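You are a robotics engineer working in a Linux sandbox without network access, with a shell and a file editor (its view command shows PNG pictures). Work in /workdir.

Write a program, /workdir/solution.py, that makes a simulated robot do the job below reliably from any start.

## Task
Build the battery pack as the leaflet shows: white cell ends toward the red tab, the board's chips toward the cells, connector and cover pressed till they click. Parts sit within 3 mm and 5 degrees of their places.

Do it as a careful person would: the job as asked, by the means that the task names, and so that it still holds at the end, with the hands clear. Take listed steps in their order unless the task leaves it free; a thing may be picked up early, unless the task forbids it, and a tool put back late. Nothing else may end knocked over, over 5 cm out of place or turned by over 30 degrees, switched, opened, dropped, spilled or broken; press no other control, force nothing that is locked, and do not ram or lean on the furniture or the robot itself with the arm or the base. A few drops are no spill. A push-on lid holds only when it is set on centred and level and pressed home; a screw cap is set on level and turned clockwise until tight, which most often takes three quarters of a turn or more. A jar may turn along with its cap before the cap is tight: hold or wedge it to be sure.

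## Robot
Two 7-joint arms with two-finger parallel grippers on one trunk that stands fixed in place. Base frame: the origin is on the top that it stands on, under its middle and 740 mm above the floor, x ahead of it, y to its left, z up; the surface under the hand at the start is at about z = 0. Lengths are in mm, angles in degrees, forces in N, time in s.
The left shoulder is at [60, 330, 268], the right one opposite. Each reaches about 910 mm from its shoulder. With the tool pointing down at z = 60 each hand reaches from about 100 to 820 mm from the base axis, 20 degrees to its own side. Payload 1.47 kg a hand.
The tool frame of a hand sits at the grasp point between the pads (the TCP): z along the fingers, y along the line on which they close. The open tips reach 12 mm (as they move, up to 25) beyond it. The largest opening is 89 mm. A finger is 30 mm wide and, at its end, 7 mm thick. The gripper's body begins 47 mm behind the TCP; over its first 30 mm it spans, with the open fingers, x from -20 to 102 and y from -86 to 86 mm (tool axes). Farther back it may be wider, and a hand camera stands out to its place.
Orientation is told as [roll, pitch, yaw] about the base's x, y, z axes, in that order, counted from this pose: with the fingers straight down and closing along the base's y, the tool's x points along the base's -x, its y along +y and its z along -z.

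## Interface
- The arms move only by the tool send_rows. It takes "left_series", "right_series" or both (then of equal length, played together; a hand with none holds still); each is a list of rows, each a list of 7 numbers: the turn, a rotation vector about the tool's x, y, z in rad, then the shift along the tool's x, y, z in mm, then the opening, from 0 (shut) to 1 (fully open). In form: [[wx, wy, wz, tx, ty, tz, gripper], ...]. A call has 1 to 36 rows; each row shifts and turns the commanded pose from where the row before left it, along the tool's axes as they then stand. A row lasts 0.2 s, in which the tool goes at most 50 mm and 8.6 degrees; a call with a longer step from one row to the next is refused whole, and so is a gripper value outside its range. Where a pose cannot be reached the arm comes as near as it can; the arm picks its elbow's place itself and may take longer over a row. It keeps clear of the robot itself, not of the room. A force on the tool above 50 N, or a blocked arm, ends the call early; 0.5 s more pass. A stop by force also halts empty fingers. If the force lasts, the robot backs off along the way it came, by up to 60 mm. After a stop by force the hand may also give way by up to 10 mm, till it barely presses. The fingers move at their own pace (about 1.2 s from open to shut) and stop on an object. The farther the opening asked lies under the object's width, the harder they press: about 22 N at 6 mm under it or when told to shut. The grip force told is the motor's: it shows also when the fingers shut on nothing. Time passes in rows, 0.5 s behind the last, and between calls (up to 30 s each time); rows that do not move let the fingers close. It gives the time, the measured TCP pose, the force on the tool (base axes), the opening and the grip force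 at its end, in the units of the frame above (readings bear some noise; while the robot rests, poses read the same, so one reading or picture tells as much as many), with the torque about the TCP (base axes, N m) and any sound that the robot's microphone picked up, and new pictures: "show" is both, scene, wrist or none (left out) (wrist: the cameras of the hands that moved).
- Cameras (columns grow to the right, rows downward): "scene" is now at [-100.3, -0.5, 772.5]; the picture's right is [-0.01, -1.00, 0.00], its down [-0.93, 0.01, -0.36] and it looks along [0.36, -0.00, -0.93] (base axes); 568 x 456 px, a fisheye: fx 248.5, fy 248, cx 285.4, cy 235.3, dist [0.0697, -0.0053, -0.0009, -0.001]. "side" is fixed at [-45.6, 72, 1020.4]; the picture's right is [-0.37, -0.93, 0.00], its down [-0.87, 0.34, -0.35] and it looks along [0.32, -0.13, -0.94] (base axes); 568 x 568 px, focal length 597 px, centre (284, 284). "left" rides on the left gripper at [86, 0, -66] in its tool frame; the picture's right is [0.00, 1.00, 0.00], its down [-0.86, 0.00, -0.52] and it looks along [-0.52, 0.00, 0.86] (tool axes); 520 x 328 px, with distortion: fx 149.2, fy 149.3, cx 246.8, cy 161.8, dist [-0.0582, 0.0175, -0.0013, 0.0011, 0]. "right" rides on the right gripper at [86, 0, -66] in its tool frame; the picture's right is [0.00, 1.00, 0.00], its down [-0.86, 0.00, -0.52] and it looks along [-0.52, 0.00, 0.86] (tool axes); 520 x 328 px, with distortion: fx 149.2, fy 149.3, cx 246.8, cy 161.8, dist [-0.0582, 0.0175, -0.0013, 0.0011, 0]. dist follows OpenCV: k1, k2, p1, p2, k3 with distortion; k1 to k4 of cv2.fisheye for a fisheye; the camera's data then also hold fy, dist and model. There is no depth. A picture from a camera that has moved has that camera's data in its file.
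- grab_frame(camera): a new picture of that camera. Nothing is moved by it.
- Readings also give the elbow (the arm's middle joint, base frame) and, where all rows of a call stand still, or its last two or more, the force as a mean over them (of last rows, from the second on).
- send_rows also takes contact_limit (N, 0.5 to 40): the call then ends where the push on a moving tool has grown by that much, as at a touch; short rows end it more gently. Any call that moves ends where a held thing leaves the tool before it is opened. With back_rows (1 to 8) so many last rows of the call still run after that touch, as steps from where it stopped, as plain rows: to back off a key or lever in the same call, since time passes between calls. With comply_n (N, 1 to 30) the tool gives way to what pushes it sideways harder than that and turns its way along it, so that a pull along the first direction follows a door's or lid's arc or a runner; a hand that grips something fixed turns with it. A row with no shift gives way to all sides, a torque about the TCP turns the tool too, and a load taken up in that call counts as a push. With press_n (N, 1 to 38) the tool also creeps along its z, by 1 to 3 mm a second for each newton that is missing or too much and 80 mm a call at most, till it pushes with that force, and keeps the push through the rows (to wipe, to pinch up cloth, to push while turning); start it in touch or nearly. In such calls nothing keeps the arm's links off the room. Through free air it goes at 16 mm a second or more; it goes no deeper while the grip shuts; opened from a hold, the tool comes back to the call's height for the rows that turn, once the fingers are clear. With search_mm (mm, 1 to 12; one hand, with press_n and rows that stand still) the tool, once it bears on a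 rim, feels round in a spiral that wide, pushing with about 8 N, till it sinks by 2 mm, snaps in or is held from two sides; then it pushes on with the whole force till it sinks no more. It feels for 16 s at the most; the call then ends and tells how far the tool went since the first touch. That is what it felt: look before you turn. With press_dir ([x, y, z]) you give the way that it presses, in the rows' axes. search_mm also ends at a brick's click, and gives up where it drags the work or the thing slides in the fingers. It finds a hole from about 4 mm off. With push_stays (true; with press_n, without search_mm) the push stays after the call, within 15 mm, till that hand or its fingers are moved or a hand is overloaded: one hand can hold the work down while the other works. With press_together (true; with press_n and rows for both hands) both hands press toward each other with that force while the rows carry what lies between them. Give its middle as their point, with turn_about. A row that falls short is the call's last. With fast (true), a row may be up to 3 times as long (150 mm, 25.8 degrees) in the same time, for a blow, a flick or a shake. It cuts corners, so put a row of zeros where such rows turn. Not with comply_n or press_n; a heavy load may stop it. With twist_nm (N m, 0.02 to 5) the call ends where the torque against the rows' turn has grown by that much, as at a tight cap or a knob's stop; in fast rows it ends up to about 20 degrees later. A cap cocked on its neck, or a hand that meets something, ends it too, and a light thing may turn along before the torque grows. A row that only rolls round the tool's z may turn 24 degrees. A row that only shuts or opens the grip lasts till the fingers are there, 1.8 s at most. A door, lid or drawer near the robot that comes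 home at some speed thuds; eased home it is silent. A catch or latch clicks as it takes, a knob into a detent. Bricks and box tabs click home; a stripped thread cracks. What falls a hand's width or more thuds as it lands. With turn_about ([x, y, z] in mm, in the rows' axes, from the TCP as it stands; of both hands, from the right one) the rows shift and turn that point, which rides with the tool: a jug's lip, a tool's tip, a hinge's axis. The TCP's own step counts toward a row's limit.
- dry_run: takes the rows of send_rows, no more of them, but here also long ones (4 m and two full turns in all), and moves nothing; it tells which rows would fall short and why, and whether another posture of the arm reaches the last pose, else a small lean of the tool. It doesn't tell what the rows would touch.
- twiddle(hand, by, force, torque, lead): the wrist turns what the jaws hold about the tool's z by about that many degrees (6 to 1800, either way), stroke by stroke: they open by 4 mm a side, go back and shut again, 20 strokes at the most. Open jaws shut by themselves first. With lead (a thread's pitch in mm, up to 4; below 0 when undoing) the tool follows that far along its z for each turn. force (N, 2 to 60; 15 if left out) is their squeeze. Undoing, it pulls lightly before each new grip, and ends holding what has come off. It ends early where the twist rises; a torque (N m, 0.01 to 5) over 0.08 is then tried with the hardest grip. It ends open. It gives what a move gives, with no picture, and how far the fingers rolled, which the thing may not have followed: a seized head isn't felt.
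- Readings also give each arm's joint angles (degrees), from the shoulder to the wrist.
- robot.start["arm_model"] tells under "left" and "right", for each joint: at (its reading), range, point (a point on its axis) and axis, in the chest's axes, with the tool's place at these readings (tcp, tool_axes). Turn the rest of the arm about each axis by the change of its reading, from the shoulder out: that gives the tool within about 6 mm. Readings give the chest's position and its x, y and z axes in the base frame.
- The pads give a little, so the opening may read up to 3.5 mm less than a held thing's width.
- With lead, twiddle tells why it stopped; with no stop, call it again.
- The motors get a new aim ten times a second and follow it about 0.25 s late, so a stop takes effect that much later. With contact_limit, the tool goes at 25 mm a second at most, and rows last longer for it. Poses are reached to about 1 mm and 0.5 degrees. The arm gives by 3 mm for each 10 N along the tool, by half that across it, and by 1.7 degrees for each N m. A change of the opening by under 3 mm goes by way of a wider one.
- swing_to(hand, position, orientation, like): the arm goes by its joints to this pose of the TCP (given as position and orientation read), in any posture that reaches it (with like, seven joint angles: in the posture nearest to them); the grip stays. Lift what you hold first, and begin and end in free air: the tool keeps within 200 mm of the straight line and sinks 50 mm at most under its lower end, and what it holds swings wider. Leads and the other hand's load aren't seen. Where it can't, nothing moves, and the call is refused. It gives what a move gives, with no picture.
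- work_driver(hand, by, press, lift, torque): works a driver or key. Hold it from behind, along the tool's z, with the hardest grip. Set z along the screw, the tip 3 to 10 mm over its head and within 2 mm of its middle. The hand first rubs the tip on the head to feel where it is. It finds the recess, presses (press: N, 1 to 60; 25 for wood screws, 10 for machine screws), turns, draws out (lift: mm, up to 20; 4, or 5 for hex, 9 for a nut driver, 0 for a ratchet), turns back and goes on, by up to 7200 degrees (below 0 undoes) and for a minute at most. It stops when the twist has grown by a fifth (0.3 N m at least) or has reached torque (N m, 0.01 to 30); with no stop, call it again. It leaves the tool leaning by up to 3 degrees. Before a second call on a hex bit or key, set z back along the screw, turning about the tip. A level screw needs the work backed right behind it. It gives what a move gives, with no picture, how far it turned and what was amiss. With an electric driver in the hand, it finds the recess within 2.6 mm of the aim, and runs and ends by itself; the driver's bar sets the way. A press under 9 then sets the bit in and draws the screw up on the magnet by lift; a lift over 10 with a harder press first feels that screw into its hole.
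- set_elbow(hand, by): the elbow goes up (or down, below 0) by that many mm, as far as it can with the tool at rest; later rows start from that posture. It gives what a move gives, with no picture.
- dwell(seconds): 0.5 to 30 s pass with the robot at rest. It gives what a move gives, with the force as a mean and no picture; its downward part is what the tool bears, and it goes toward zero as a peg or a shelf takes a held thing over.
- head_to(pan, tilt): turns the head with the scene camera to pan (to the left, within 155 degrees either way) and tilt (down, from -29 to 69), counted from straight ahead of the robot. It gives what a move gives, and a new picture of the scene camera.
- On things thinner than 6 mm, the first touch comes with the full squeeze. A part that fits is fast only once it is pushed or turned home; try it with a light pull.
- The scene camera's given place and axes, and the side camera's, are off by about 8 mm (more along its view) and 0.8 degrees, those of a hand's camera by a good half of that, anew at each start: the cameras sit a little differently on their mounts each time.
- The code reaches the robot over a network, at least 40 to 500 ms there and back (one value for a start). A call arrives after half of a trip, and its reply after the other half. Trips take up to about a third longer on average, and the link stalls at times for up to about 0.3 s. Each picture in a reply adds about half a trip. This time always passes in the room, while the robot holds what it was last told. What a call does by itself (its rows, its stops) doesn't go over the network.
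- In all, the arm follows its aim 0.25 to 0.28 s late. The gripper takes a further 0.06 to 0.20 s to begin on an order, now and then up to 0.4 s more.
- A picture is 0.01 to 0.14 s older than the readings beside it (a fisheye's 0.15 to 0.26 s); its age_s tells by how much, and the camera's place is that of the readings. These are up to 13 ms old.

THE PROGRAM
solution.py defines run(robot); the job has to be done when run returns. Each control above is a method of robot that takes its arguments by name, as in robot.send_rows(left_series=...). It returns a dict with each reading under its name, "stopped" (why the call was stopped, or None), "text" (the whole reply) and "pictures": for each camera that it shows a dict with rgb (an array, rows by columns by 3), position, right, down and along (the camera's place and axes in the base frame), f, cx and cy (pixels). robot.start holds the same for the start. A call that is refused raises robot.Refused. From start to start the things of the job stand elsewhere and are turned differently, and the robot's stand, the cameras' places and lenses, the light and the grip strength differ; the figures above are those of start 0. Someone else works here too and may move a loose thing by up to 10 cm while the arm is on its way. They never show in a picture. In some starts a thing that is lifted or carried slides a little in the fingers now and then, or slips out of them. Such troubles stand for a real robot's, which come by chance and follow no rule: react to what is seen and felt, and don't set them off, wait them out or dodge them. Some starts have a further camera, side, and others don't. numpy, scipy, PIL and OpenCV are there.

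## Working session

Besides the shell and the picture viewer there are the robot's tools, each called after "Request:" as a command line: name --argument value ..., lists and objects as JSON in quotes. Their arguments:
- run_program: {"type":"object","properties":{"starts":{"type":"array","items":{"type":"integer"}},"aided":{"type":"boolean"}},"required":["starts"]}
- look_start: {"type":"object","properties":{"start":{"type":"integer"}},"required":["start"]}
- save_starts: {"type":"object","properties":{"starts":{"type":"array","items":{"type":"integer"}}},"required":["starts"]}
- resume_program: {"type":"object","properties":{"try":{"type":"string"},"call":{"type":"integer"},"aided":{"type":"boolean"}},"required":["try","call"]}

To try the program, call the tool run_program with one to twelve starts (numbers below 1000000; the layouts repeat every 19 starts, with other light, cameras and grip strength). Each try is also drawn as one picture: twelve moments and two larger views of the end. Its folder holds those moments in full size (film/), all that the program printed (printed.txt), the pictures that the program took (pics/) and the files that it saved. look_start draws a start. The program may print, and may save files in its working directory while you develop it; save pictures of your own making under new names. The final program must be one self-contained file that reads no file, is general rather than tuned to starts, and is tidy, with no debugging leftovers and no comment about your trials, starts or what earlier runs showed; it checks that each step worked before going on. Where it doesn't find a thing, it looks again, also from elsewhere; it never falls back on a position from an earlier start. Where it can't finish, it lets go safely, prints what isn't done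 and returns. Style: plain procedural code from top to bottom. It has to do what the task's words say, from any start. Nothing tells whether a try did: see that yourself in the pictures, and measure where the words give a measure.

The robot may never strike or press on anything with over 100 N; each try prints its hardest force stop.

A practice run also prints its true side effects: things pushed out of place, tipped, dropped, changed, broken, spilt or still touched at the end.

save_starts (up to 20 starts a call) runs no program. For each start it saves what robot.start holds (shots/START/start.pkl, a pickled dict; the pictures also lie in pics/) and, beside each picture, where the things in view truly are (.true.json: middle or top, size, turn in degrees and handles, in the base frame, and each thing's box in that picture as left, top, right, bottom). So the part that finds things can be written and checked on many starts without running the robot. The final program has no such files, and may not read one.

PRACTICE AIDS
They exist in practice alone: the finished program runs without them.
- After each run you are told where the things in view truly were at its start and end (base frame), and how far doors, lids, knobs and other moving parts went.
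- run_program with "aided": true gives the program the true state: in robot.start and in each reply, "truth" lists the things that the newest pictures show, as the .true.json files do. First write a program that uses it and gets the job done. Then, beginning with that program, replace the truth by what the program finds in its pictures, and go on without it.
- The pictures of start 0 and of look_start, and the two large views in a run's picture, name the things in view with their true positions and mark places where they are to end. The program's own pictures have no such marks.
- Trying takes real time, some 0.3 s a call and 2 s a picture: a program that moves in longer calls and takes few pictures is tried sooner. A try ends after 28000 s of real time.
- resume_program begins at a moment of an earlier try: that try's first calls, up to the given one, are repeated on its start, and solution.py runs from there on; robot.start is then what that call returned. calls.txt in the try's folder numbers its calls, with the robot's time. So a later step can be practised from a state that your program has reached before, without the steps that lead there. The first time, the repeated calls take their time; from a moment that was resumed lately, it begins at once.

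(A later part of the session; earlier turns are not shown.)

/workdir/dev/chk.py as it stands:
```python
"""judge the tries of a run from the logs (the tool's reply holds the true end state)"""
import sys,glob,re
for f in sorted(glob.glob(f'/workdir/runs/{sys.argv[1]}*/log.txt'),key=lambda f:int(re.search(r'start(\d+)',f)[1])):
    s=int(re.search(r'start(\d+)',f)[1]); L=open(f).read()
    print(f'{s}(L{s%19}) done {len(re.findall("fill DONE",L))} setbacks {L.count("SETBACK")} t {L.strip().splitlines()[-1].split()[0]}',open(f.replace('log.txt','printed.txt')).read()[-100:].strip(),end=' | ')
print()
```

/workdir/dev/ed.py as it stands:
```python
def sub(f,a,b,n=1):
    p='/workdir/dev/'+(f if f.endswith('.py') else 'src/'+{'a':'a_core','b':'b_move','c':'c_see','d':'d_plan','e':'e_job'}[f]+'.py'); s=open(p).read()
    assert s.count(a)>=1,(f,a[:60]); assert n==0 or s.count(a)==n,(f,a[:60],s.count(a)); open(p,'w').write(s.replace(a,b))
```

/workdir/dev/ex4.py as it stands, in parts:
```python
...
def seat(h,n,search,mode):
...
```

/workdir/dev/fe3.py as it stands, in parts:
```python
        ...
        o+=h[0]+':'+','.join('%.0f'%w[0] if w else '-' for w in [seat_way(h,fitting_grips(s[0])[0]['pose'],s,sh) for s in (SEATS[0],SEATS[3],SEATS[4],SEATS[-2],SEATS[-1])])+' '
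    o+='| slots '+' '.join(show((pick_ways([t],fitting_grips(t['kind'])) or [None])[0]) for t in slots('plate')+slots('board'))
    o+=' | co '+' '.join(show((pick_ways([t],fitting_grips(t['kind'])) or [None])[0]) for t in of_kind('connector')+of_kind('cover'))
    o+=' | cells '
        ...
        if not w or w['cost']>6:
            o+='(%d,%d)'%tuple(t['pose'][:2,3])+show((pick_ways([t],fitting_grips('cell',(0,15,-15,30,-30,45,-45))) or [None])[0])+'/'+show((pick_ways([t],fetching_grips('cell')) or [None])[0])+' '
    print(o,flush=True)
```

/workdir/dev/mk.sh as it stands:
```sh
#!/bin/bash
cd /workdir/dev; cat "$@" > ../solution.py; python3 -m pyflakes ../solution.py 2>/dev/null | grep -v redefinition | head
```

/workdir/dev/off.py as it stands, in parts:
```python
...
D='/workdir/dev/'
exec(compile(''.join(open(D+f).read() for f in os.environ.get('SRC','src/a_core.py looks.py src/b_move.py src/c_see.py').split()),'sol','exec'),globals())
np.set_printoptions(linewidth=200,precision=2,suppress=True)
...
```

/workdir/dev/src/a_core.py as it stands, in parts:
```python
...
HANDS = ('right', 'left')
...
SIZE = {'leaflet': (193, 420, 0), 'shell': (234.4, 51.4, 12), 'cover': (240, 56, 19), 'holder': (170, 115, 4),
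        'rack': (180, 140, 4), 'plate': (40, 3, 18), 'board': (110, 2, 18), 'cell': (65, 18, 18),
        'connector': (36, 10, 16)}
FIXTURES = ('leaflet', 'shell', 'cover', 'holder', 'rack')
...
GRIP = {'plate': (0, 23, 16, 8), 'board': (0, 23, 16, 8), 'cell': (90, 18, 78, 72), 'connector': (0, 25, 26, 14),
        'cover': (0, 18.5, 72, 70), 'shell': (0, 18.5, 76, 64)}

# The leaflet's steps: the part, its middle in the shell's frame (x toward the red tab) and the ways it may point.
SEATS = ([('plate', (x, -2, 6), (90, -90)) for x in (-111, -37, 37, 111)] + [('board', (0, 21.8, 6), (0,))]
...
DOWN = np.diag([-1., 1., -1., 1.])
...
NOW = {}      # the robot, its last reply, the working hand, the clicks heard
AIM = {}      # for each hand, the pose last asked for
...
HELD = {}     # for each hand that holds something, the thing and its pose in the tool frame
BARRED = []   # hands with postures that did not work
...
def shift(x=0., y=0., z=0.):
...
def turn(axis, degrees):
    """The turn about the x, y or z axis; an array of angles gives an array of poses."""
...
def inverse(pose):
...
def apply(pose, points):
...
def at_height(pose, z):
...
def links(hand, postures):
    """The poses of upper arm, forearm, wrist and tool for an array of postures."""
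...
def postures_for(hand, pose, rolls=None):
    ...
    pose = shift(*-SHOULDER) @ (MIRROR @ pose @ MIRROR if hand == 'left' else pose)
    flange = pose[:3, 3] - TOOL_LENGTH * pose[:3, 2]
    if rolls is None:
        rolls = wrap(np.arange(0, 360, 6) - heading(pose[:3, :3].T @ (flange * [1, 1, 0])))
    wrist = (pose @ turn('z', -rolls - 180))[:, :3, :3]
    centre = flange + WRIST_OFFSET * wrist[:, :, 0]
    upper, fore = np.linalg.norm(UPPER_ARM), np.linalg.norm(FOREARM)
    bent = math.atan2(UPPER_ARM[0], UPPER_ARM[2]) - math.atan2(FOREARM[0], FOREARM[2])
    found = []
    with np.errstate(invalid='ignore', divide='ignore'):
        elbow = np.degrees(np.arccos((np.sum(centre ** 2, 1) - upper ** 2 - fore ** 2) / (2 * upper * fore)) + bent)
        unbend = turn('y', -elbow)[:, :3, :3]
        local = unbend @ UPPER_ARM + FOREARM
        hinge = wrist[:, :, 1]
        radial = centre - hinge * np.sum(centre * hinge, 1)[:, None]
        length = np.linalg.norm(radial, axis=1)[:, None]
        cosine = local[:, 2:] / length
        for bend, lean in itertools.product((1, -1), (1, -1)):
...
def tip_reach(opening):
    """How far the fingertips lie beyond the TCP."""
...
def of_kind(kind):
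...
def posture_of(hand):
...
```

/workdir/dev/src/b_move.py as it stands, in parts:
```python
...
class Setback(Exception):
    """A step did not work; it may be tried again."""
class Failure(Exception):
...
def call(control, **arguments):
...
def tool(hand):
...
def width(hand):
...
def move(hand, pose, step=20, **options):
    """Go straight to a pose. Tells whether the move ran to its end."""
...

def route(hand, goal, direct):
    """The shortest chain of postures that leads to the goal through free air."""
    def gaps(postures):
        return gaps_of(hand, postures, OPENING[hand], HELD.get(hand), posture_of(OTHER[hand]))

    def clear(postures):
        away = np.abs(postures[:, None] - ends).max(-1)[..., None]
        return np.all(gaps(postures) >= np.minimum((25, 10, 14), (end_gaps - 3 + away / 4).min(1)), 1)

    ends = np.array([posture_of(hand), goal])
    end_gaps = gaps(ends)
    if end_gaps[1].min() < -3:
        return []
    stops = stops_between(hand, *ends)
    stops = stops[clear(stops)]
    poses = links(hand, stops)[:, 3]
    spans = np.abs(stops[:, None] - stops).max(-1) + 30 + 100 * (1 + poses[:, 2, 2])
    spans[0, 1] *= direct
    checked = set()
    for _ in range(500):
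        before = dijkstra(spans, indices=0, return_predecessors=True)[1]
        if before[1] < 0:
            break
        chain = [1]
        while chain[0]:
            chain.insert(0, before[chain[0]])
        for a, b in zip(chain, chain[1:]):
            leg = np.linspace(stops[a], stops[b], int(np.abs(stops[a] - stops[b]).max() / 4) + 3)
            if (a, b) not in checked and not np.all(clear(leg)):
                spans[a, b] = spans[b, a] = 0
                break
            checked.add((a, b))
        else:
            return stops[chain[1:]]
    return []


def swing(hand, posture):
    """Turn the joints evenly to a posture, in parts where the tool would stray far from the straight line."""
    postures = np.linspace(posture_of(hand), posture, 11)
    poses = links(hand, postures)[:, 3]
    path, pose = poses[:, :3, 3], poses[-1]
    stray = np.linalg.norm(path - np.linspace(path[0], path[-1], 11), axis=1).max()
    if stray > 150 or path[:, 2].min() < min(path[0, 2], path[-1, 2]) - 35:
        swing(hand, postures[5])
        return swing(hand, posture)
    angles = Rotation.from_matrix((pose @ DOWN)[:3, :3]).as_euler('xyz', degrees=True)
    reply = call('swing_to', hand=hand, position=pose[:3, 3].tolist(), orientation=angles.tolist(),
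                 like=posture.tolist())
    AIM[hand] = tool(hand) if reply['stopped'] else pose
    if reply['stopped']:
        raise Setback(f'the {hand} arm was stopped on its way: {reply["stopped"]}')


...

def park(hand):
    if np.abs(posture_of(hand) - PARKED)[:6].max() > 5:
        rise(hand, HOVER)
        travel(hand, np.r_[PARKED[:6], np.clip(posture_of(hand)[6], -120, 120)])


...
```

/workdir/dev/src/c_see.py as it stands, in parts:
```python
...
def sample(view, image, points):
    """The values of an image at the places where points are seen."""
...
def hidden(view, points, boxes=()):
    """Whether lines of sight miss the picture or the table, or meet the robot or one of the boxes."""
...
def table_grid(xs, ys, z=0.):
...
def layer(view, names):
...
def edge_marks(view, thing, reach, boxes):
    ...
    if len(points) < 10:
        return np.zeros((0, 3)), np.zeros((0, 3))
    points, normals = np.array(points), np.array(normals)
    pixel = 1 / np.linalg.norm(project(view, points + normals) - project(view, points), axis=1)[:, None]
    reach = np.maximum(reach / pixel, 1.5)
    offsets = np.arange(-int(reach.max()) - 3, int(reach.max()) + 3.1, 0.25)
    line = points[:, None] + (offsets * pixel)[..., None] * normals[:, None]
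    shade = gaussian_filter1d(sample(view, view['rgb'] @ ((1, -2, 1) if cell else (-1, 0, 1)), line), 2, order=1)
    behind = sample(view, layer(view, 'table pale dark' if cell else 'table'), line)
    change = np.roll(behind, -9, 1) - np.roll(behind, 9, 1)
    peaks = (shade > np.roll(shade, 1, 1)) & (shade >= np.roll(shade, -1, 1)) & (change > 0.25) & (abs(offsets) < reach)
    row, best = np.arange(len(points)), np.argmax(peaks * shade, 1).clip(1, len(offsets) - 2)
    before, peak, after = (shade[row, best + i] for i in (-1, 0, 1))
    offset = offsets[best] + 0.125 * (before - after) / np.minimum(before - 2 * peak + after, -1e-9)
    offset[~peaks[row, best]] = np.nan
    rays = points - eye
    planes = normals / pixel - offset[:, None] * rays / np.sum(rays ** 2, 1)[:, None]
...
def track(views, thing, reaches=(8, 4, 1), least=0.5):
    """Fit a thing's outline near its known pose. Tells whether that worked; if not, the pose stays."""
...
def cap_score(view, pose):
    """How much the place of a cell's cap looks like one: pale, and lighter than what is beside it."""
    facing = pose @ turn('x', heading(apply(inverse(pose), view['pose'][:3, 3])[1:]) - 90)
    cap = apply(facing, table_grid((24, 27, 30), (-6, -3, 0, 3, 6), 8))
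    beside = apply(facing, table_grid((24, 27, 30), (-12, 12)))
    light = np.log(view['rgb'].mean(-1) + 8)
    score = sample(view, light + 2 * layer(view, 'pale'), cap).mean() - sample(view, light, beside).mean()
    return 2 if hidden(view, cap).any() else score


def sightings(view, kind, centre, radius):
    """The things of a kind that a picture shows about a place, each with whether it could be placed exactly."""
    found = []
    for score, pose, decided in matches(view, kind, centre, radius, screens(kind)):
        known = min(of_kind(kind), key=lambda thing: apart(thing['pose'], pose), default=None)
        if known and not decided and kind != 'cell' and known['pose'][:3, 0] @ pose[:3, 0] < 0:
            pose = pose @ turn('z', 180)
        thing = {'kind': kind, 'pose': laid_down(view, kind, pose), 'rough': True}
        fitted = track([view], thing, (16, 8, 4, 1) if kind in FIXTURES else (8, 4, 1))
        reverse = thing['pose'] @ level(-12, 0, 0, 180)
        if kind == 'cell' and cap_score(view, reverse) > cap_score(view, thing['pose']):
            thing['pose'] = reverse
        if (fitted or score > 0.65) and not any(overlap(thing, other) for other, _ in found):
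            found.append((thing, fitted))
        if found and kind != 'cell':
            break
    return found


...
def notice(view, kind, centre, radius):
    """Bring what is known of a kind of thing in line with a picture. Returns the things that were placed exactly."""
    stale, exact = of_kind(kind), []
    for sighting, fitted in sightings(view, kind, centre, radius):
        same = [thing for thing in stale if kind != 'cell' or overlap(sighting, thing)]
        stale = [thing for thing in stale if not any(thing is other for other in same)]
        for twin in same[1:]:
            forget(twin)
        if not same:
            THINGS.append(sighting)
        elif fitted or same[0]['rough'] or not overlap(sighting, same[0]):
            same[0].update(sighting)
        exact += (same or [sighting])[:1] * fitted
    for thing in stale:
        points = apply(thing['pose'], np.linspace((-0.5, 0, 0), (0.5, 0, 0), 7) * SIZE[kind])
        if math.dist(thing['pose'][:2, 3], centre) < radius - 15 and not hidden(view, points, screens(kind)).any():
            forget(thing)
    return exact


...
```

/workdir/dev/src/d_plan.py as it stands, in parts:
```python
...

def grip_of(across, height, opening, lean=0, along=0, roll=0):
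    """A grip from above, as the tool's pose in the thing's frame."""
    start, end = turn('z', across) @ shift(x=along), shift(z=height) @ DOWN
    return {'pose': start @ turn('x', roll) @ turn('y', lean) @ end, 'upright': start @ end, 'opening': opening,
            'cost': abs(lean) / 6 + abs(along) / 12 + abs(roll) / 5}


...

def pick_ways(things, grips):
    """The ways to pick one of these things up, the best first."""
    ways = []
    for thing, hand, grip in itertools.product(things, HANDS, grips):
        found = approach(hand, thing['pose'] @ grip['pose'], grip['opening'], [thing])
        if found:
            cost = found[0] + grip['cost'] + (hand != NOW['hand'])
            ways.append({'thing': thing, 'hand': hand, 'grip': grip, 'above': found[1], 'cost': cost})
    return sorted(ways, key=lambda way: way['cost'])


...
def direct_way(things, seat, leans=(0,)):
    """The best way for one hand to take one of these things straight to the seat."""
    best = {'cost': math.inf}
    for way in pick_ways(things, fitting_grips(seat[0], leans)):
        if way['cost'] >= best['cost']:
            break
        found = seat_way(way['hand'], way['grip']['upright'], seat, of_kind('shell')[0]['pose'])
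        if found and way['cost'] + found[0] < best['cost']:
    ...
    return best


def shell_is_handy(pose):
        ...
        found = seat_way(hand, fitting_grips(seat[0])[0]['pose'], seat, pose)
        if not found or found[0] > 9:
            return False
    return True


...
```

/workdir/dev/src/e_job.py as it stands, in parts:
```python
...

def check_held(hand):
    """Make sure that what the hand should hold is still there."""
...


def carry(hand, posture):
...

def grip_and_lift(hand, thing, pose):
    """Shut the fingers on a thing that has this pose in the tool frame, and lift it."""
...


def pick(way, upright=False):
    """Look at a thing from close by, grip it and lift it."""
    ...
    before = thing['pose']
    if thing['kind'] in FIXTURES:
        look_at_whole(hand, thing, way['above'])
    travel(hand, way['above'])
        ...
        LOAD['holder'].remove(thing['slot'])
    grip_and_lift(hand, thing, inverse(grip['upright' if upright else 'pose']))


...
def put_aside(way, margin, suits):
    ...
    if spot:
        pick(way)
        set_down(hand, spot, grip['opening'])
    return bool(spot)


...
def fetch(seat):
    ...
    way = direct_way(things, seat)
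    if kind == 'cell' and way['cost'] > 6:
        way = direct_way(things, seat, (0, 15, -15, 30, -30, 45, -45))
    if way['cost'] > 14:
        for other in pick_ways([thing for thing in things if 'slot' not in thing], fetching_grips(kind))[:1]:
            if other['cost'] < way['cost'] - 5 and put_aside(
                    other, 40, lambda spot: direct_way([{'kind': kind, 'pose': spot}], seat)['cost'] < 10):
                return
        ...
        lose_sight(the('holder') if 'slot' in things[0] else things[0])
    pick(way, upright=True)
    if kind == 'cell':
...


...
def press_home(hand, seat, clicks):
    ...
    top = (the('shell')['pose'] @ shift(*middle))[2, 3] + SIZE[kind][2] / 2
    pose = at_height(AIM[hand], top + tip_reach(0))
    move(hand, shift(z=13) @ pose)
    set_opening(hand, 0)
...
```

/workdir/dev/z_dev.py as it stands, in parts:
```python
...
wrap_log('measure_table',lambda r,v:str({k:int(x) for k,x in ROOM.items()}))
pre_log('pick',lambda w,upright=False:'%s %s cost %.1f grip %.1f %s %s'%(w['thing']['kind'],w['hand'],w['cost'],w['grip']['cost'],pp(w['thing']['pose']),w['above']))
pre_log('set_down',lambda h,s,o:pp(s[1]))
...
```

View /workdir/tmp/a.png

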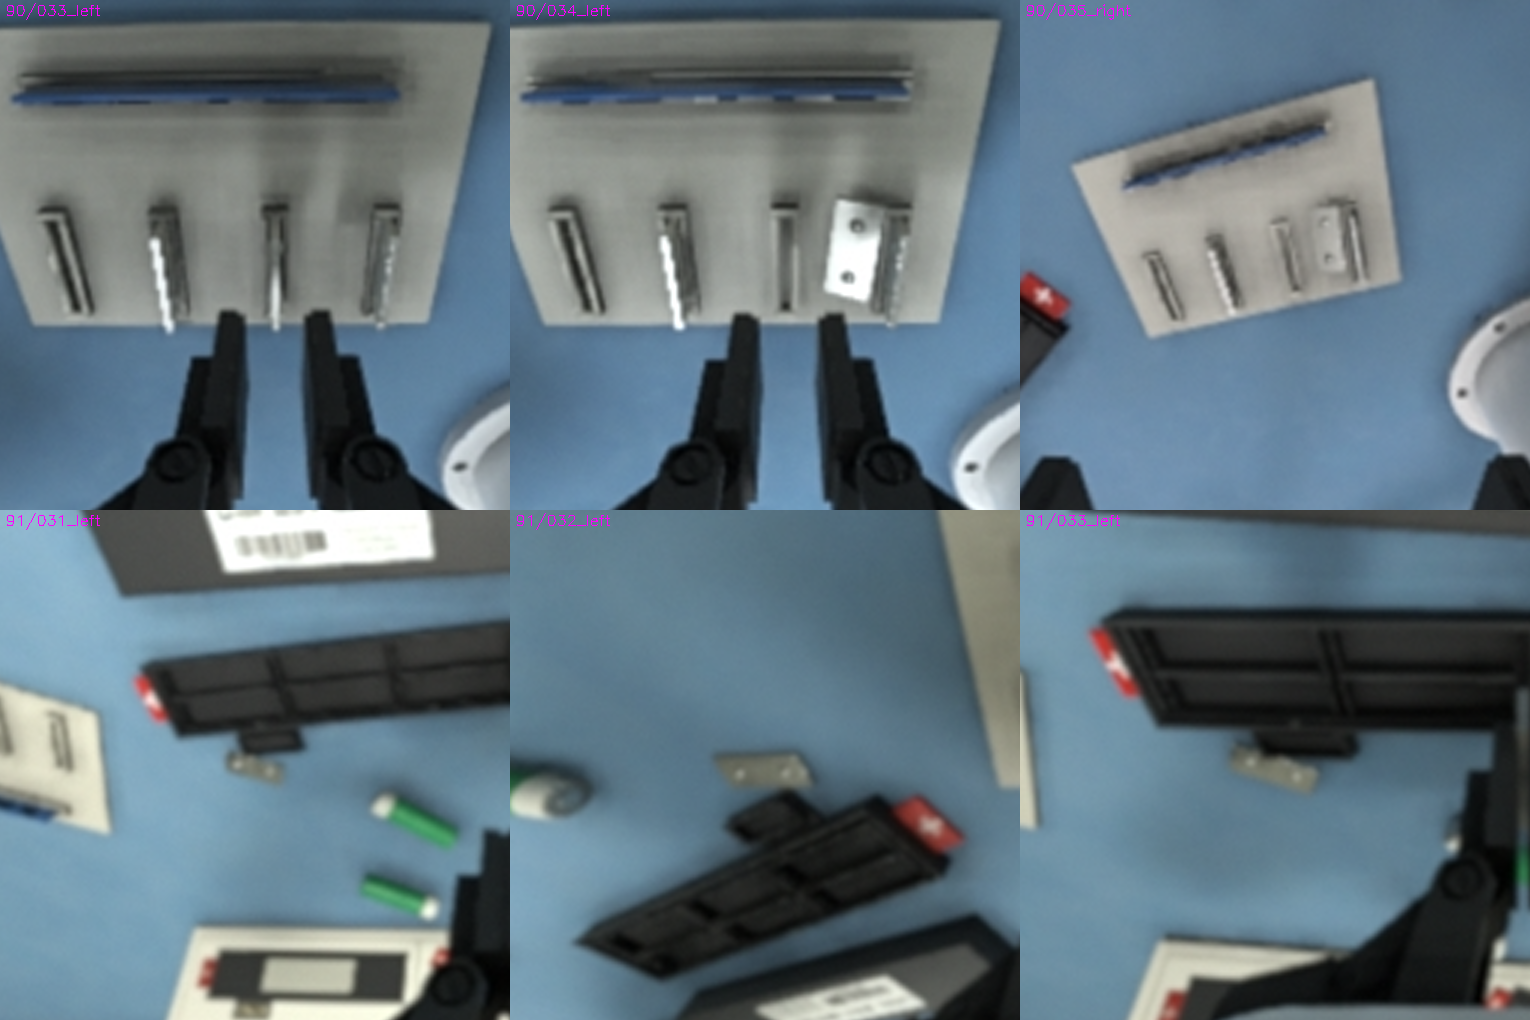

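```bash
cd /workdir/dev; export OMP_NUM_THREADS=1; python3 - <<'E'
from ed import sub
import re
s=open('src/b_move.py').read()
a=s.index("def swing(hand, posture):"); b=s.index("def park(hand):")
s=s[:a]+'''def swing(hand, start, goal):
    """Turn the joints evenly to a posture; in parts, at last along straight lines, where one swing will not do."""
    poses = links(hand, np.linspace(start, goal, 11))[:, 3]
    path, pose = poses[:, :3, 3], poses[-1]
    stray = np.linalg.norm(path - np.linspace(path[0], path[-1], 11), axis=1).max()
    if stray < 150 and path[:, 2].min() > min(path[0, 2], path[-1, 2]) - 35:
        angles = Rotation.from_matrix((pose @ DOWN)[:3, :3]).as_euler('xyz', degrees=True)
        with contextlib.suppress(NOW['robot'].Refused):
            reply = call('swing_to', hand=hand, position=pose[:3, 3].tolist(), orientation=angles.tolist(),
                         like=goal.tolist())
            AIM[hand] = tool(hand) if reply['stopped'] else pose
            return not reply['stopped']
    if np.abs(goal - start).max() < 16:
        return move(hand, pose)
    return swing(hand, start, (start + goal) / 2) and swing(hand, (start + goal) / 2, goal)


def check_held(hand):
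    """Make sure that what the hand should hold is still there."""
    if hand in HELD:
        thing, pose = HELD[hand]
        if width(hand) < max(np.abs(pose[1, :3]) @ SIZE[thing['kind']] - 6, 0.7):
            del HELD[hand]
            thing['pose'] = tool(hand) @ pose
            NOW['lost'] = thing
            raise Setback(f'the {thing["kind"]} is not in the hand')


def travel(hand, goal):
    """Take the arm to a posture by a way that is clear."""
    for margin in (36, 24, 10):
        chain = route(hand, goal, margin) if np.abs(posture_of(hand) - goal).max() > 1 else [goal]
        arrived = len(chain) and all(swing(hand, *leg) for leg in zip(chain, chain[1:]))
        check_held(hand)
        if arrived:
            return
        if len(chain):
            break
    BARRED.append((hand, goal))
    raise Setback(f'the {hand} arm finds no way')


'''+s[b:]
open('src/b_move.py','w').write(s)
sub('b',"def route(hand, goal, direct):","def route(hand, goal, margin):")
sub('b',"leads to the goal through free air.","leads to the goal through free air, with a margin to the robot itself.")
sub('b',"np.minimum((25, 10, 14),","np.minimum((25, margin, 14),")
sub('b',"    spans[0, 1] *= direct\n","")
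sub('b',"return stops[chain[1:]]","return stops[chain]")
s=open('src/e_job.py').read()
a=s.index("def check_held(hand):"); b=s.index("def grip_and_lift(")
s=s[:a]+s[b:]; s=s.replace("carry(","travel(")
open('src/e_job.py','w').write(s)
s=open('src/d_plan.py').read()
a=s.index("def grip_of("); b=s.index("def pick_ways(")
s=s[:a]+'''def grip_of(kind, across, height, opening, lean=0, along=0, roll=0):
    """A grip from above: the tool's pose in the thing's frame, and that pose as it counts at the seat.

    A leaning hand grips higher, so that its fingers' corners stay clear; a cell may be turned upright afterwards.
    """
    spare, slant = 5 if kind in ('cell', 'connector') else 0, math.radians(abs(lean))
    start = turn('z', across) @ shift(x=along)
    end = shift(z=height + max(15 * math.sin(slant) - spare, 0) / math.cos(slant)) @ DOWN
    pose = start @ turn('x', roll) @ turn('y', lean) @ end
    return {'pose': pose, 'seated': start @ end if kind == 'cell' else pose, 'opening': opening,
            'cost': abs(lean) / (8 if spare else 3) + abs(along) / 12 + abs(roll) / 5}


def fitting_grips(kind, leans=(0,)):
    """The grips with which a part can go to its seat."""
    across, height, opening = GRIP[kind][:3]
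    return [grip_of(kind, across + flip, height, opening, lean) for lean in leans for flip in (0, 180)]


def fetching_grips(kind):
    """The grips with which a part can be put elsewhere on the table."""
    grips = fitting_grips(kind, (0, 15, -15, 30, -30))
    if kind == 'connector':
        grips += [grip_of(kind, across, 23, 52, lean) for across in (90, -90) for lean in (0, 15, -15, 30, -30)]
    if kind == 'cell':
        grips += [grip_of(kind, flip, 21.5, 28, lean, along, roll) for flip in (0, 180) for along in (0, 24, -24)
                  for lean in (0, 20, -20, 40, -40, 55, -55) for roll in (0, 10, -10)]
    return grips


'''+s[b:]
open('src/d_plan.py','w').write(s)
sub('d',"way['grip']['upright']","way['grip']['seated']")
sub('e',"def pick(way, upright=False):","def pick(way, held_as):")
sub('e',"inverse(grip['upright' if upright else 'pose'])","inverse(grip[held_as])")
sub('e',"        pick(way)\n","        pick(way, 'pose')\n")
sub('e',"pick(way, upright=True)","pick(way, 'seated')")
sub('z_dev.py',"lambda w,upright=False","lambda w,u")
sub('e',"""    if thing['kind'] in FIXTURES:
        look_at_whole""","""    if thing['kind'] == 'cover':
        look_at_whole""")
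sub('e',"""    if kind == 'cell' and way['cost'] > 6:
        way = direct_way(things, seat, (0, 15, -15, 30, -30, 45, -45))
    if way['cost'] > 14:
""","""    if way['cost'] > 6 and kind in LEANS:
        way = direct_way(things, seat, LEANS[kind])
    if way['cost'] > 10:
""")
sub('e',"other['cost'] < way['cost'] - 5 and","other['cost'] < way['cost'] - 4 and")
sub('e',"seat)['cost'] < 10)","seat)['cost'] < 6)")
sub('a',"""'shell': (0, 18.5, 76, 64)}
""","""'shell': (0, 18.5, 76, 64)}
LEANS = {'plate': (0, 10, -10, 20, -20), 'board': (0, 10, -10), 'cell': (0, 15, -15, 30, -30)}
""")
sub('e',"    pose = at_height(AIM[hand], top + tip_reach(0))\n","    pose = at_height(AIM[hand], top + np.abs(AIM[hand][2, :3]) @ (15, 0, tip_reach(0)))\n")
# perception
sub('c',"'table pale dark' if cell else 'table'), line)","'table navy pale dark' if cell else 'table navy'), line)")
sub('c',"""    return 2 if hidden(view, cap).any() else score
""","""    ground = sample(view, layer(view, 'pale'), apply(facing, table_grid((-15, 0, 10), (-14, 14)))).mean()
    return 1 + ground if hidden(view, cap).any() else score
""")
sub('c',"""        fitted = track([view], thing, (16, 8, 4, 1) if kind in FIXTURES else (8, 4, 1))
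""","""        fitted = track([view], thing, (16, 8, 4, 1) if kind in FIXTURES else (8, 4, 1), 0.85 if small else 0.5)
""")
sub('c',"""        if (fitted or score > 0.65) and not any(""","""        sure = fitted and score > 0.75 if small else fitted or score > 0.65
        if sure and not any(""")
sub('c',"""    found = []
    for score, pose, decided in matches""","""    found, small = [], kind == 'connector'
    for score, pose, decided in matches""")
sub('c',"""    stale, exact = of_kind(kind), []
""","""    stale, exact = of_kind(kind), []
    if stale and kind != 'cell' and view['camera'] in HANDS:
        if track([view], stale[0], (32, 16, 8, 4, 1) if stale[0]['rough'] and kind in FIXTURES else (8, 4, 1), 0.75):
            return stale
""")
sub('d',"found[0] > 9:","found[0] > 6:")
E
grep -n "rough" src/*.py | cut -c1-150; sed -i "s/(0,15,-15,30,-30,45,-45)/(0,15,-15,30,-30)/; s/pick_ways(\[t\],fitting_grips(t\['kind'\])) or \[None\])\[0\]) for t in slots/pick_ways([t],fitting_grips(t['kind'],LEANS[t['kind']])) or [None])[0]) for t in slots/; s/pick_ways(\[t\],fitting_grips(t\['kind'\])) or \[None\])\[0\]) for t in of_kind/pick_ways([t],fetching_grips(t['kind'])) or [None])[0]) for t in of_kind/" fe3.py; time python3 fe3.py 0 1 5 7 12 13 15 16 17 18
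```

```text
src/b_move.py:85:    """The shortest chain of postures that leads to the goal through free air, with a margin to the robot itself."""
src/c_see.py:94:# ---------------------------------------------------------------- finding things roughly, by their colours
src/c_see.py:170:    """Points of a thing's outline, each with the plane through the camera in which the picture shows it.
src/c_see.py:256:    thing.update(pose=trial['pose'], rough=views[0]['camera'] not in HANDS)
src/c_see.py:278:        thing = {'kind': kind, 'pose': laid_down(view, kind, pose), 'rough': True}
src/c_see.py:299:        if track([view], stale[0], (32, 16, 8, 4, 1) if stale[0]['rough'] and kind in FIXTURES else (8, 4, 1), 0.75):
src/c_see.py:308:        elif fitted or same[0]['rough'] or not overlap(sighting, same[0]):
src/e_job.py:32:    count = sum(not thing['rough'] for thing in of_kind(kind)) + sum(thing['kind'] == kind for thing, _ in HELD.values())
src/e_job.py:112:    shell.update(pose=trial['pose'], rough=False)
src/e_job.py:403:        thing['rough'] = thing['kind'] not in ('shell', 'leaflet')
L0 seats r:-,1,13,1,- l:10,0,2,0,0 | slots r0 r0 r0 r0 r0 | co r0 r2 | cells (495,131)l13/r2 (539,158)l5/l5 
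L1 seats r:0,5,0,0,0 l:0,0,0,0,0 | slots r0 r0 r0 r0 r0 | co r4 r1 | cells (196,256)r8/r2 (468,118)r8/r2 
L5 seats r:0,1,0,0,0 l:0,0,1,0,0 | slots l1 l1 l3 r7 r1 | co l7 r0 | cells (76,182)r7/r6 (15,159)r9/r9 
L7 seats r:0,-,0,1,0 l:0,0,3,0,0 | slots l5 l6 r8 r8 l3 | co r2 r0 | cells (98,-7)l15/r6 (63,-165)r5/r5 (202,81)r3/r2 (7,99)r11/r9 
L12 seats r:0,0,5,1,2 l:4,-,1,12,0 | slots l1 l1 l1 l4 l1 | co r1 r0 | cells (215,324)r3/r3 (181,417)l7/l7 
L13 seats r:0,4,0,0,0 l:1,0,0,0,1 | slots r0 r0 r0 l1 r0 | co l1 r0 | cells (165,389)l15/l9 (48,229)--/r14 
L15 seats r:0,0,0,0,0 l:0,0,2,0,0 | slots r0 r1 r2 r4 r0 | co l3 r0 | cells (158,373)--/l11 (94,222)r9/r9 
L16 seats r:0,0,0,0,0 l:0,0,0,0,0 | slots r0 r0 r0 r0 r0 | co l4 r0 | cells 
L17 seats r:0,0,0,0,0 l:0,0,0,0,0 | slots l1 l1 l1 l9 l1 | co r0 r0 | cells (72,131)r8/l5 (110,419)l17/l13 
L18 seats r:0,3,0,0,0 l:0,0,2,0,0 | slots r2 r1 r1 r0 r0 | co l4 r1 | cells (79,101)l8/r3 (78,-60)r14/r4 
real	1m6.182s
user	1m5.441s
sys	0m0.615s
```

```bash
cd /workdir/dev; export OMP_NUM_THREADS=1; ./mk.sh src/*.py z_dev.py; python3 -c "import ast;ast.parse(open('/workdir/solution.py').read())"
```

```text
(no output)
```

Request:
run_program --starts '[106,102,108,96]'

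```text
start 106: the program ran to its end; ended at 774 s after 418 calls; force stops 0; side effects: none; picture: runs/019_start106/film.png
truly, at the start (base frame, mm): battery shell middle [173.0, 133.0, 6.0], turned -69.0 degrees; battery cell middle [552.0, 280.0, 9.0], turned 62.0 degrees; battery cell middle [383.0, -184.0, 9.0], turned -98.0 degrees; battery cell middle [360.0, 153.0, 13.0], turned -69.0 degrees; battery cell middle [246.0, -153.0, 9.0], turned -117.0 degrees; battery cell middle [366.0, 300.0, 9.0], turned 33.0 degrees; battery cell middle [294.0, -11.0, 9.0], turned -90.0 degrees; contact plate middle [366.0, -333.0, 13.0], turned -90.0 degrees; contact plate middle [366.0, -373.0, 13.0], turned -90.0 degrees; contact plate middle [367.0, -413.0, 13.0], turned -90.0 degrees; contact plate middle [367.0, -453.0, 13.0], turned -90.0 degrees; protection board middle [431.0, -392.0, 13.0], turned -90.0 degrees; connector block middle [139.0, -169.0, 8.0], turned 165.0 degrees; battery cover middle [472.0, -110.0, 10.0], turned -92.0 degrees; ribbed cell holder middle [370.0, 152.0, 4.0], turned -90.0 degrees; leaflet middle [624.0, -123.0, 133.0], turned -89.0 degrees
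truly, at the end (base frame, mm): battery shell middle [232.0, 49.0, 6.0], turned -99.0 degrees; battery cell middle [208.0, 61.0, 12.0], turned -99.0 degrees; battery cell middle [231.0, 58.0, 12.0], turned -99.0 degrees; battery cell middle [221.0, 134.0, 12.0], turned -99.0 degrees; battery cell middle [220.0, -16.0, 12.0], turned -98.0 degrees; battery cell middle [197.0, -12.0, 12.0], turned -99.0 degrees; battery cell middle [241.0, 130.0, 12.0], turned -99.0 degrees; contact plate middle [204.0, -50.0, 12.0], turned 81.0 degrees; contact plate middle [237.0, 169.0, 12.0], turned 82.0 degrees; protection board middle [244.0, 56.0, 12.0], turned -99.0 degrees; connector block middle [252.0, -6.0, 11.0], turned 82.0 degrees; battery cover middle [222.0, 59.0, 16.0], turned -99.0 degrees

start 102: the program ran to its end; ended at 949 s after 512 calls; force stops 0; side effects: none; picture: runs/019_start102/film.png
truly, at the start (base frame, mm): battery shell middle [201.0, -67.0, 6.0], turned -90.0 degrees; battery cell middle [98.0, -7.0, 9.0], turned 11.0 degrees; battery cell middle [63.0, -165.0, 9.0], turned -35.0 degrees; battery cell middle [315.0, 364.0, 9.0], turned 153.0 degrees; battery cell middle [202.0, 81.0, 9.0], turned -157.0 degrees; battery cell middle [377.0, 201.0, 9.0], turned -28.0 degrees; battery cell middle [7.0, 99.0, 9.0], turned -129.0 degrees; contact plate middle [213.0, -291.0, 13.0], turned -76.0 degrees; contact plate middle [223.0, -330.0, 13.0], turned -76.0 degrees; contact plate middle [233.0, -369.0, 13.0], turned -76.0 degrees; contact plate middle [242.0, -407.0, 13.0], turned -76.0 degrees; protection board middle [291.0, -333.0, 13.0], turned -76.0 degrees; connector block middle [120.0, 78.0, 8.0], turned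 156.0 degrees; battery cover middle [298.0, -99.0, 10.0], turned -94.0 degrees; leaflet middle [468.0, -111.0, 133.0], turned -92.0 degrees; slotted plate holder middle [252.0, -343.0, 5.0], turned -76.0 degrees
truly, at the end (base frame, mm): battery shell middle [202.0, -69.0, 6.0], turned -90.0 degrees; battery cell middle [200.0, -134.0, 12.0], turned -90.0 degrees; battery cell middle [200.0, -60.0, 12.0], turned -90.0 degrees; battery cell middle [178.0, 14.0, 12.0], turned -90.0 degrees; battery cell middle [178.0, -60.0, 12.0], turned -90.0 degrees; battery cell middle [199.0, 14.0, 12.0], turned -90.0 degrees; battery cell middle [178.0, -134.0, 12.0], turned -90.0 degrees; contact plate middle [189.0, 50.0, 12.0], turned 91.0 degrees; contact plate middle [189.0, -24.0, 12.0], turned 90.0 degrees; contact plate middle [189.0, -97.0, 12.0], turned -90.0 degrees; contact plate middle [189.0, -171.0, 12.0], turned -90.0 degrees; protection board middle [213.0, -60.0, 12.0], turned -90.0 degrees; connector block middle [230.0, -120.0, 11.0], turned -90.0 degrees; battery cover middle [191.0, -60.0, 16.0], turned -90.0 degrees

start 108: the program crashed; ended at 440 s after 270 calls; force stops 0; side effects: none; picture: runs/019_start108/film.png
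truly, at the start (base frame, mm): battery shell middle [208.0, 96.0, 6.0], turned -136.0 degrees; battery cell middle [353.0, 356.0, 13.0], turned 121.0 degrees; battery cell middle [519.0, 379.0, 9.0], turned -35.0 degrees; battery cell middle [437.0, 326.0, 9.0], turned 28.0 degrees; battery cell middle [269.0, 221.0, 9.0], turned -145.0 degrees; battery cell middle [165.0, 389.0, 9.0], turned -11.0 degrees; battery cell middle [48.0, 229.0, 9.0], turned 62.0 degrees; contact plate middle [323.0, -104.0, 13.0], turned -101.0 degrees; contact plate middle [316.0, -143.0, 13.0], turned -101.0 degrees; contact plate middle [308.0, -182.0, 13.0], turned -101.0 degrees; contact plate middle [301.0, -222.0, 13.0], turned -101.0 degrees; protection board middle [376.0, -175.0, 13.0], turned -101.0 degrees; connector block middle [226.0, -169.0, 8.0], turned 131.0 degrees; battery cover middle [384.0, 92.0, 10.0], turned -95.0 degrees; ribbed cell holder middle [320.0, 352.0, 4.0], turned -90.0 degrees; leaflet middle [569.0, 67.0, 133.0], turned -88.0 degrees
truly, at the end (base frame, mm): battery shell middle [146.0, 51.0, 6.0], turned -135.0 degrees; battery cell middle [353.0, 356.0, 13.0], turned 121.0 degrees; battery cell middle [519.0, 379.0, 9.0], turned -35.0 degrees; battery cell middle [437.0, 326.0, 9.0], turned 28.0 degrees; battery cell middle [269.0, 221.0, 9.0], turned -145.0 degrees; battery cell middle [165.0, 389.0, 9.0], turned -11.0 degrees; battery cell middle [48.0, 229.0, 9.0], turned 62.0 degrees; contact plate middle [221.0, 145.0, 12.0], turned -135.0 degrees; contact plate middle [169.0, 93.0, 12.0], turned -135.0 degrees; contact plate middle [117.0, 40.0, 12.0], turned 45.0 degrees; contact plate middle [180.0, -39.0, 9.0], turned -135.0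 degrees; protection board middle [376.0, -174.0, 13.0], turned -101.0 degrees; connector block middle [226.0, -169.0, 8.0], turned 131.0 degrees; battery cover middle [384.0, 92.0, 10.0], turned -95.0 degrees; slotted plate holder middle [336.0, -166.0, 5.0], turned -101.0 degrees; leaflet middle [569.0, 67.0, 133.0], turned -88.0 degrees
Traceback (most recent call last):
  File "solution.py", line 1365, in run
    persist(fill, seat)
    ~~~~~~~^^^^^^^^^^^^
  File "solution.py", line 1443, in persist
    try: return _persist(step,*a)
                ~~~~~~~~^^^^^^^^^
  File "solution.py", line 1318, in persist
    return step(*arguments)
  File "solution.py", line 1420, in g
    r=f(*a,**k); log(name,show(r,*a,**k)); return r
  File "solution.py", line 1294, in fill
    fetch(seat)
    ~~~~~^^^^^^
  File "solution.py", line 1204, in fetch
    pick(way, 'seated')
    ~~~~^^^^^^^^^^^^^^^
  File "solution.py", line 1425, in g
    log(name,show(*a,**k)); return f(*a,**k)
                                   ~^^^^^^^^
  File "solution.py", line 1106, in pick
    look_closely(hand, thing)
    ~~~~~~~~~~~~^^^^^^^^^^^^^
  File "solution.py", line 1024, in look_closely
    found = any(other is thing for other in notice(view, kind, place[:2], 130))
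                                            ~~~~~~^^^^^^^^^^^^^^^^^^^^^^^^^^^^
  File "solution.py", line 779, in notice
    if track([view], stale[0], (32, 16, 8, 4, 1) if stale[0]['rough'] and kind in FIXTURES else (8, 4, 1), 0.75):
                                                    ~~~~~~~~^^^^^^^^^
KeyError: 'rough'

start 96: the program ran to its end; ended at 766 s after 449 calls; force stops 0; side effects: none; picture: runs/019_start96/film.png
truly, at the start (base frame, mm): battery shell middle [304.0, -126.0, 6.0], turned -99.0 degrees; battery cell middle [112.0, 15.0, 9.0], turned -136.0 degrees; battery cell middle [196.0, 256.0, 9.0], turned 138.0 degrees; battery cell middle [402.0, 320.0, 9.0], turned 152.0 degrees; battery cell middle [161.0, 142.0, 9.0], turned -149.0 degrees; battery cell middle [436.0, 32.0, 9.0], turned 170.0 degrees; battery cell middle [468.0, 118.0, 9.0], turned 101.0 degrees; contact plate middle [359.0, -307.0, 13.0], turned -95.0 degrees; contact plate middle [356.0, -347.0, 13.0], turned -95.0 degrees; contact plate middle [353.0, -387.0, 13.0], turned -95.0 degrees; contact plate middle [350.0, -427.0, 13.0], turned -95.0 degrees; protection board middle [419.0, -372.0, 13.0], turned -95.0 degrees; connector block middle [232.0, -399.0, 8.0], turned -148.0 degrees; battery cover middle [431.0, -138.0, 10.0], turned -93.0 degrees; leaflet middle [579.0, -108.0, 133.0], turned -90.0 degrees; slotted plate holder middle [379.0, -369.0, 5.0], turned -95.0 degrees
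truly, at the end (base frame, mm): battery shell middle [311.0, -135.0, 6.0], turned -99.0 degrees; battery cell middle [288.0, -122.0, 12.0], turned -99.0 degrees; battery cell middle [276.0, -196.0, 12.0], turned -99.0 degrees; battery cell middle [300.0, -49.0, 12.0], turned -99.0 degrees; battery cell middle [323.0, -54.0, 12.0], turned -99.0 degrees; battery cell middle [311.0, -126.0, 12.0], turned -100.0 degrees; battery cell middle [298.0, -199.0, 12.0], turned -99.0 degrees; contact plate middle [306.0, -88.0, 12.0], turned 81.0 degrees; contact plate middle [282.0, -234.0, 12.0], turned 81.0 degrees; contact plate middle [294.0, -161.0, 12.0], turned 81.0 degrees; contact plate middle [319.0, -15.0, 12.0], turned 81.0 degrees; protection board middle [324.0, -128.0, 12.0], turned -100.0 degrees; connector block middle [330.0, -190.0, 11.0], turned 81.0 degrees; battery cover middle [302.0, -125.0, 16.0], turned -99.0 degrees
```

```bash
cd /workdir/dev; export OMP_NUM_THREADS=1; python3 chk.py 019; python3 lg.py 019 "SETBACK|REFUSED|STOP|set_down|move err" 9 130; python3 lg2.py 019_start108 225 440 "swing off|lower|fit.* (cell|cover|holder|rack|conn)" | cut -c1-100 | head -50
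```

```text
96(L1) done 13 setbacks 0 t 763.4  | 102(L7) done 13 setbacks 4 t 946.8  | 106(L11) done 13 setbacks 0 t 770.8  | 108(L13) done 3 setbacks 4 t 440.1 1), 0.75):
                                                    ~~~~~~~~^^^^^^^^^
KeyError: 'rough' | 
96(L1) 83.7 set_down (300.0 -120.0 24.5|-99.8)
96(L1) 605.4 set_down (200.0 160.0 30.5|-41.9)
96(L1) 663.9 set_down (263.3 -345.0 30.2|-56.3)
102(L7) 222.4 SETBACK the shell was not where it was last seen #36
102(L7) 556.7 SETBACK there is no room for the fingers at the cell #65
102(L7) 651.7 set_down (387.3 221.3 29.3|10.2)
102(L7) 724.4 set_down (378.0 236.3 30.2|51.1)
102(L7) 838.1 SETBACK the connector does not go into its seat #89
106(L11) 99.9 set_down (220.0 60.0 24.5|81.0)
108(L13) 57.3 SETBACK the shell was not where it was last seen #14
108(L13) 306.8 move err 3.3 d 28 [56 42 10 86 1 58 53] [55 40 11 85 1 62 53]
108(L13) 312.2 move err 15.9 d 22 [-12 24 96 146 -24 47 59] [-10 23 94 146 -24 46 59]
108(L13) 313.0 move err 41.0 d 41 [-10 23 94 146 -24 46 59] [-10 23 94 146 -24 46 59]
108(L13) 314.6 move err 14.7 d 12 [-10 23 93 146 -24 45 59] [-10 23 93 146 -24 45 59]
108(L13) 315.6 move err 39.7 d 40 [-10 23 93 146 -24 45 59] [-10 23 93 146 -24 45 59]
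108(L13) 319.9 move err 15.1 d 12 [-10 23 93 146 -24 45 59] [-10 23 93 146 -24 45 59]
108(L13) 320.7 move err 40.0 d 40 [-10 23 93 146 -24 45 59] [-10 23 93 146 -24 45 59]
108(L13) 322.3 move err 14.4 d 12 [-10 23 93 146 -24 45 59] [-10 23 93 146 -24 45 59]
228.4 fit #38 shell (144.4 64.8 6.0|-135.1) d (0.0 0.1 0.0|0.0) [98 75] 62
234.8 press 6 N -> z 39.9 F [-2.4, -2.2, 3.9]
242.4 press 5 N -> z 45.1 F [0.5, -1.3, 4.2]
243.8 press_home plate -0.4 True
244.6 fill DONE 2 plate
251.7 fit #39 shell (144.5 65.1 6.0|-135.0) d (-0.3 -0.1 0.0|0.0) [97] 29
251.7 pick plate left cost 1.4 grip 0.0 (308.3 -182.2 13.0|-10.6) [64 29 0 103 0 48 -126]
275.0 fit #41 shell (144.5 65.2 6.0|-135.0) d (-0.1 -0.1 0.0|0.0) [95 87] 52
281.4 press 6 N -> z 36.7 F [1.1, 1.6, 3.9]
288.3 press 5 N -> z 45.1 F [-0.6, 2.0, 5.5]
289.7 press_home plate -0.4 True
290.5 fill DONE 3 plate
292.5 fit #42 shell (144.8 65.1 6.0|-134.9) d (-0.1 0.3 0.0|0.1) [86] 20
292.5 pick plate left cost 16.5 grip 3.3 (301.4 -221.7 13.0|-10.3) [55 40 11 85 1 62 53]
306.8 move err 3.3 d 28 [56 42 10 86 1 58 53] [55 40 11 85 1 62 53]
310.2 fit #44 shell (144.6 65.0 6.0|-134.9) d (0.2 -0.1 0.0|0.0) [85 80] 37
312.2 move err 15.9 d 22 [-12 24 96 146 -24 47 59] [-10 23 94 146 -24 46 59]
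313.0 move err 41.0 d 41 [-10 23 94 146 -24 46 59] [-10 23 94 146 -24 46 59]
313.8 press 6 N -> z 70.9 F [-0.6, -0.3, 0.5]
314.6 move err 14.7 d 12 [-10 23 93 146 -24 45 59] [-10 23 93 146 -24 45 59]
315.6 move err 39.7 d 40 [-10 23 93 146 -24 45 59] [-10 23 93 146 -24 45 59]
316.4 press 6 N -> z 70.9 F [-0.3, -0.3, 0.0]
317.3 move err 14.7 d 12 [-10 23 93 146 -24 45 59] [-10 23 93 146 -24 45 59]
318.3 move err 39.7 d 40 [-10 23 93 146 -24 45 59] [-10 23 93 146 -24 45 59]
319.1 press 6 N -> z 70.9 F [0.2, 0.3, -0.1]
319.9 move err 15.1 d 12 [-10 23 93 146 -24 45 59] [-10 23 93 146 -24 45 59]
320.7 move err 40.0 d 40 [-10 23 93 146 -24 45 59] [-10 23 93 146 -24 45 59]
321.5 press 6 N -> z 70.9 F [0.1, 0.2, -0.9]
322.3 move err 14.4 d 12 [-10 23 93 146 -24 45 59] [-10 23 93 146 -24 45 59]
323.3 move err 39.4 d 39 [-10 23 93 146 -24 45 59] [-10 23 93 146 -24 45 59]
324.1 press 6 N -> z 70.9 F [-0.7, -0.7, 0.1]
324.9 move err 15.6 d 13 [-10 23 93 146 -24 45 59] [-10 23 93 146 -24 45 59]
326.9 move err 40.3 d 40 [-10 23 93 146 -24 45 59] [-10 23 93 146 -24 45 59]
327.7 press 6 N -> z 70.9 F [0.2, -0.5, -0.4]
328.5 move err 14.3 d 12 [-10 23 93 146 -24 45 59] [-10 23 93 146 -24 45 59]
329.3 move err 39.2 d 39 [-10 23 93 146 -24 45 59] [-10 23 93 146 -24 45 59]
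330.1 press 6 N -> z 70.9 F [0.7, 0.5, -0.3]
330.1 SETBACK the plate does not go into its seat #44
335.9 fit #45 shell (144.7 65.0 6.0|-134.9) d (-0.1 0.1 0.0|-0.0) [91] 19
338.5 REFUSED [-11 25 95 146 -25 47 60] [4 -7 70 142 -2 33 26]
341.7 fit #46 shell (144.5 64.9 6.0|-134.9) d (0.2 -0.1 0.0|-0.0) [85 84] 39
343.7 move err 16.4 d 22 [-11 24 95 146 -24 47 59] [-9 23 93 146 -24 46 59]
344.7 move err 40.3 d 41 [-9 23 93 146 -24 46 59] [-9 23 92 146 -24 46 59]
345.5 press 6 N -> z 71.6 F [0.3, -0.6, -0.9]
346.3 move err 15.4 d 13 [-9 23 92 146 -24 46 59] [-9 23 92 146 -24 46 59]
347.5 move err 39.8 d 40 [-9 23 92 146 -24 46 59] [-9 23 92 146 -24 46 58]
348.3 press 6 N -> z 71.0 F [0.3, 0.3, -0.3]
349.1 move err 14.8 d 12 [-9 23 92 146 -24 46 58] [-9 23 92 146 -24 46 58]
349.9 move err 39.8 d 40 [-9 23 92 146 -24 46 58] [-9 23 92 146 -24 46 58]
350.7 press 6 N -> z 71.0 F [-0.3, 0.2, -0.3]
```

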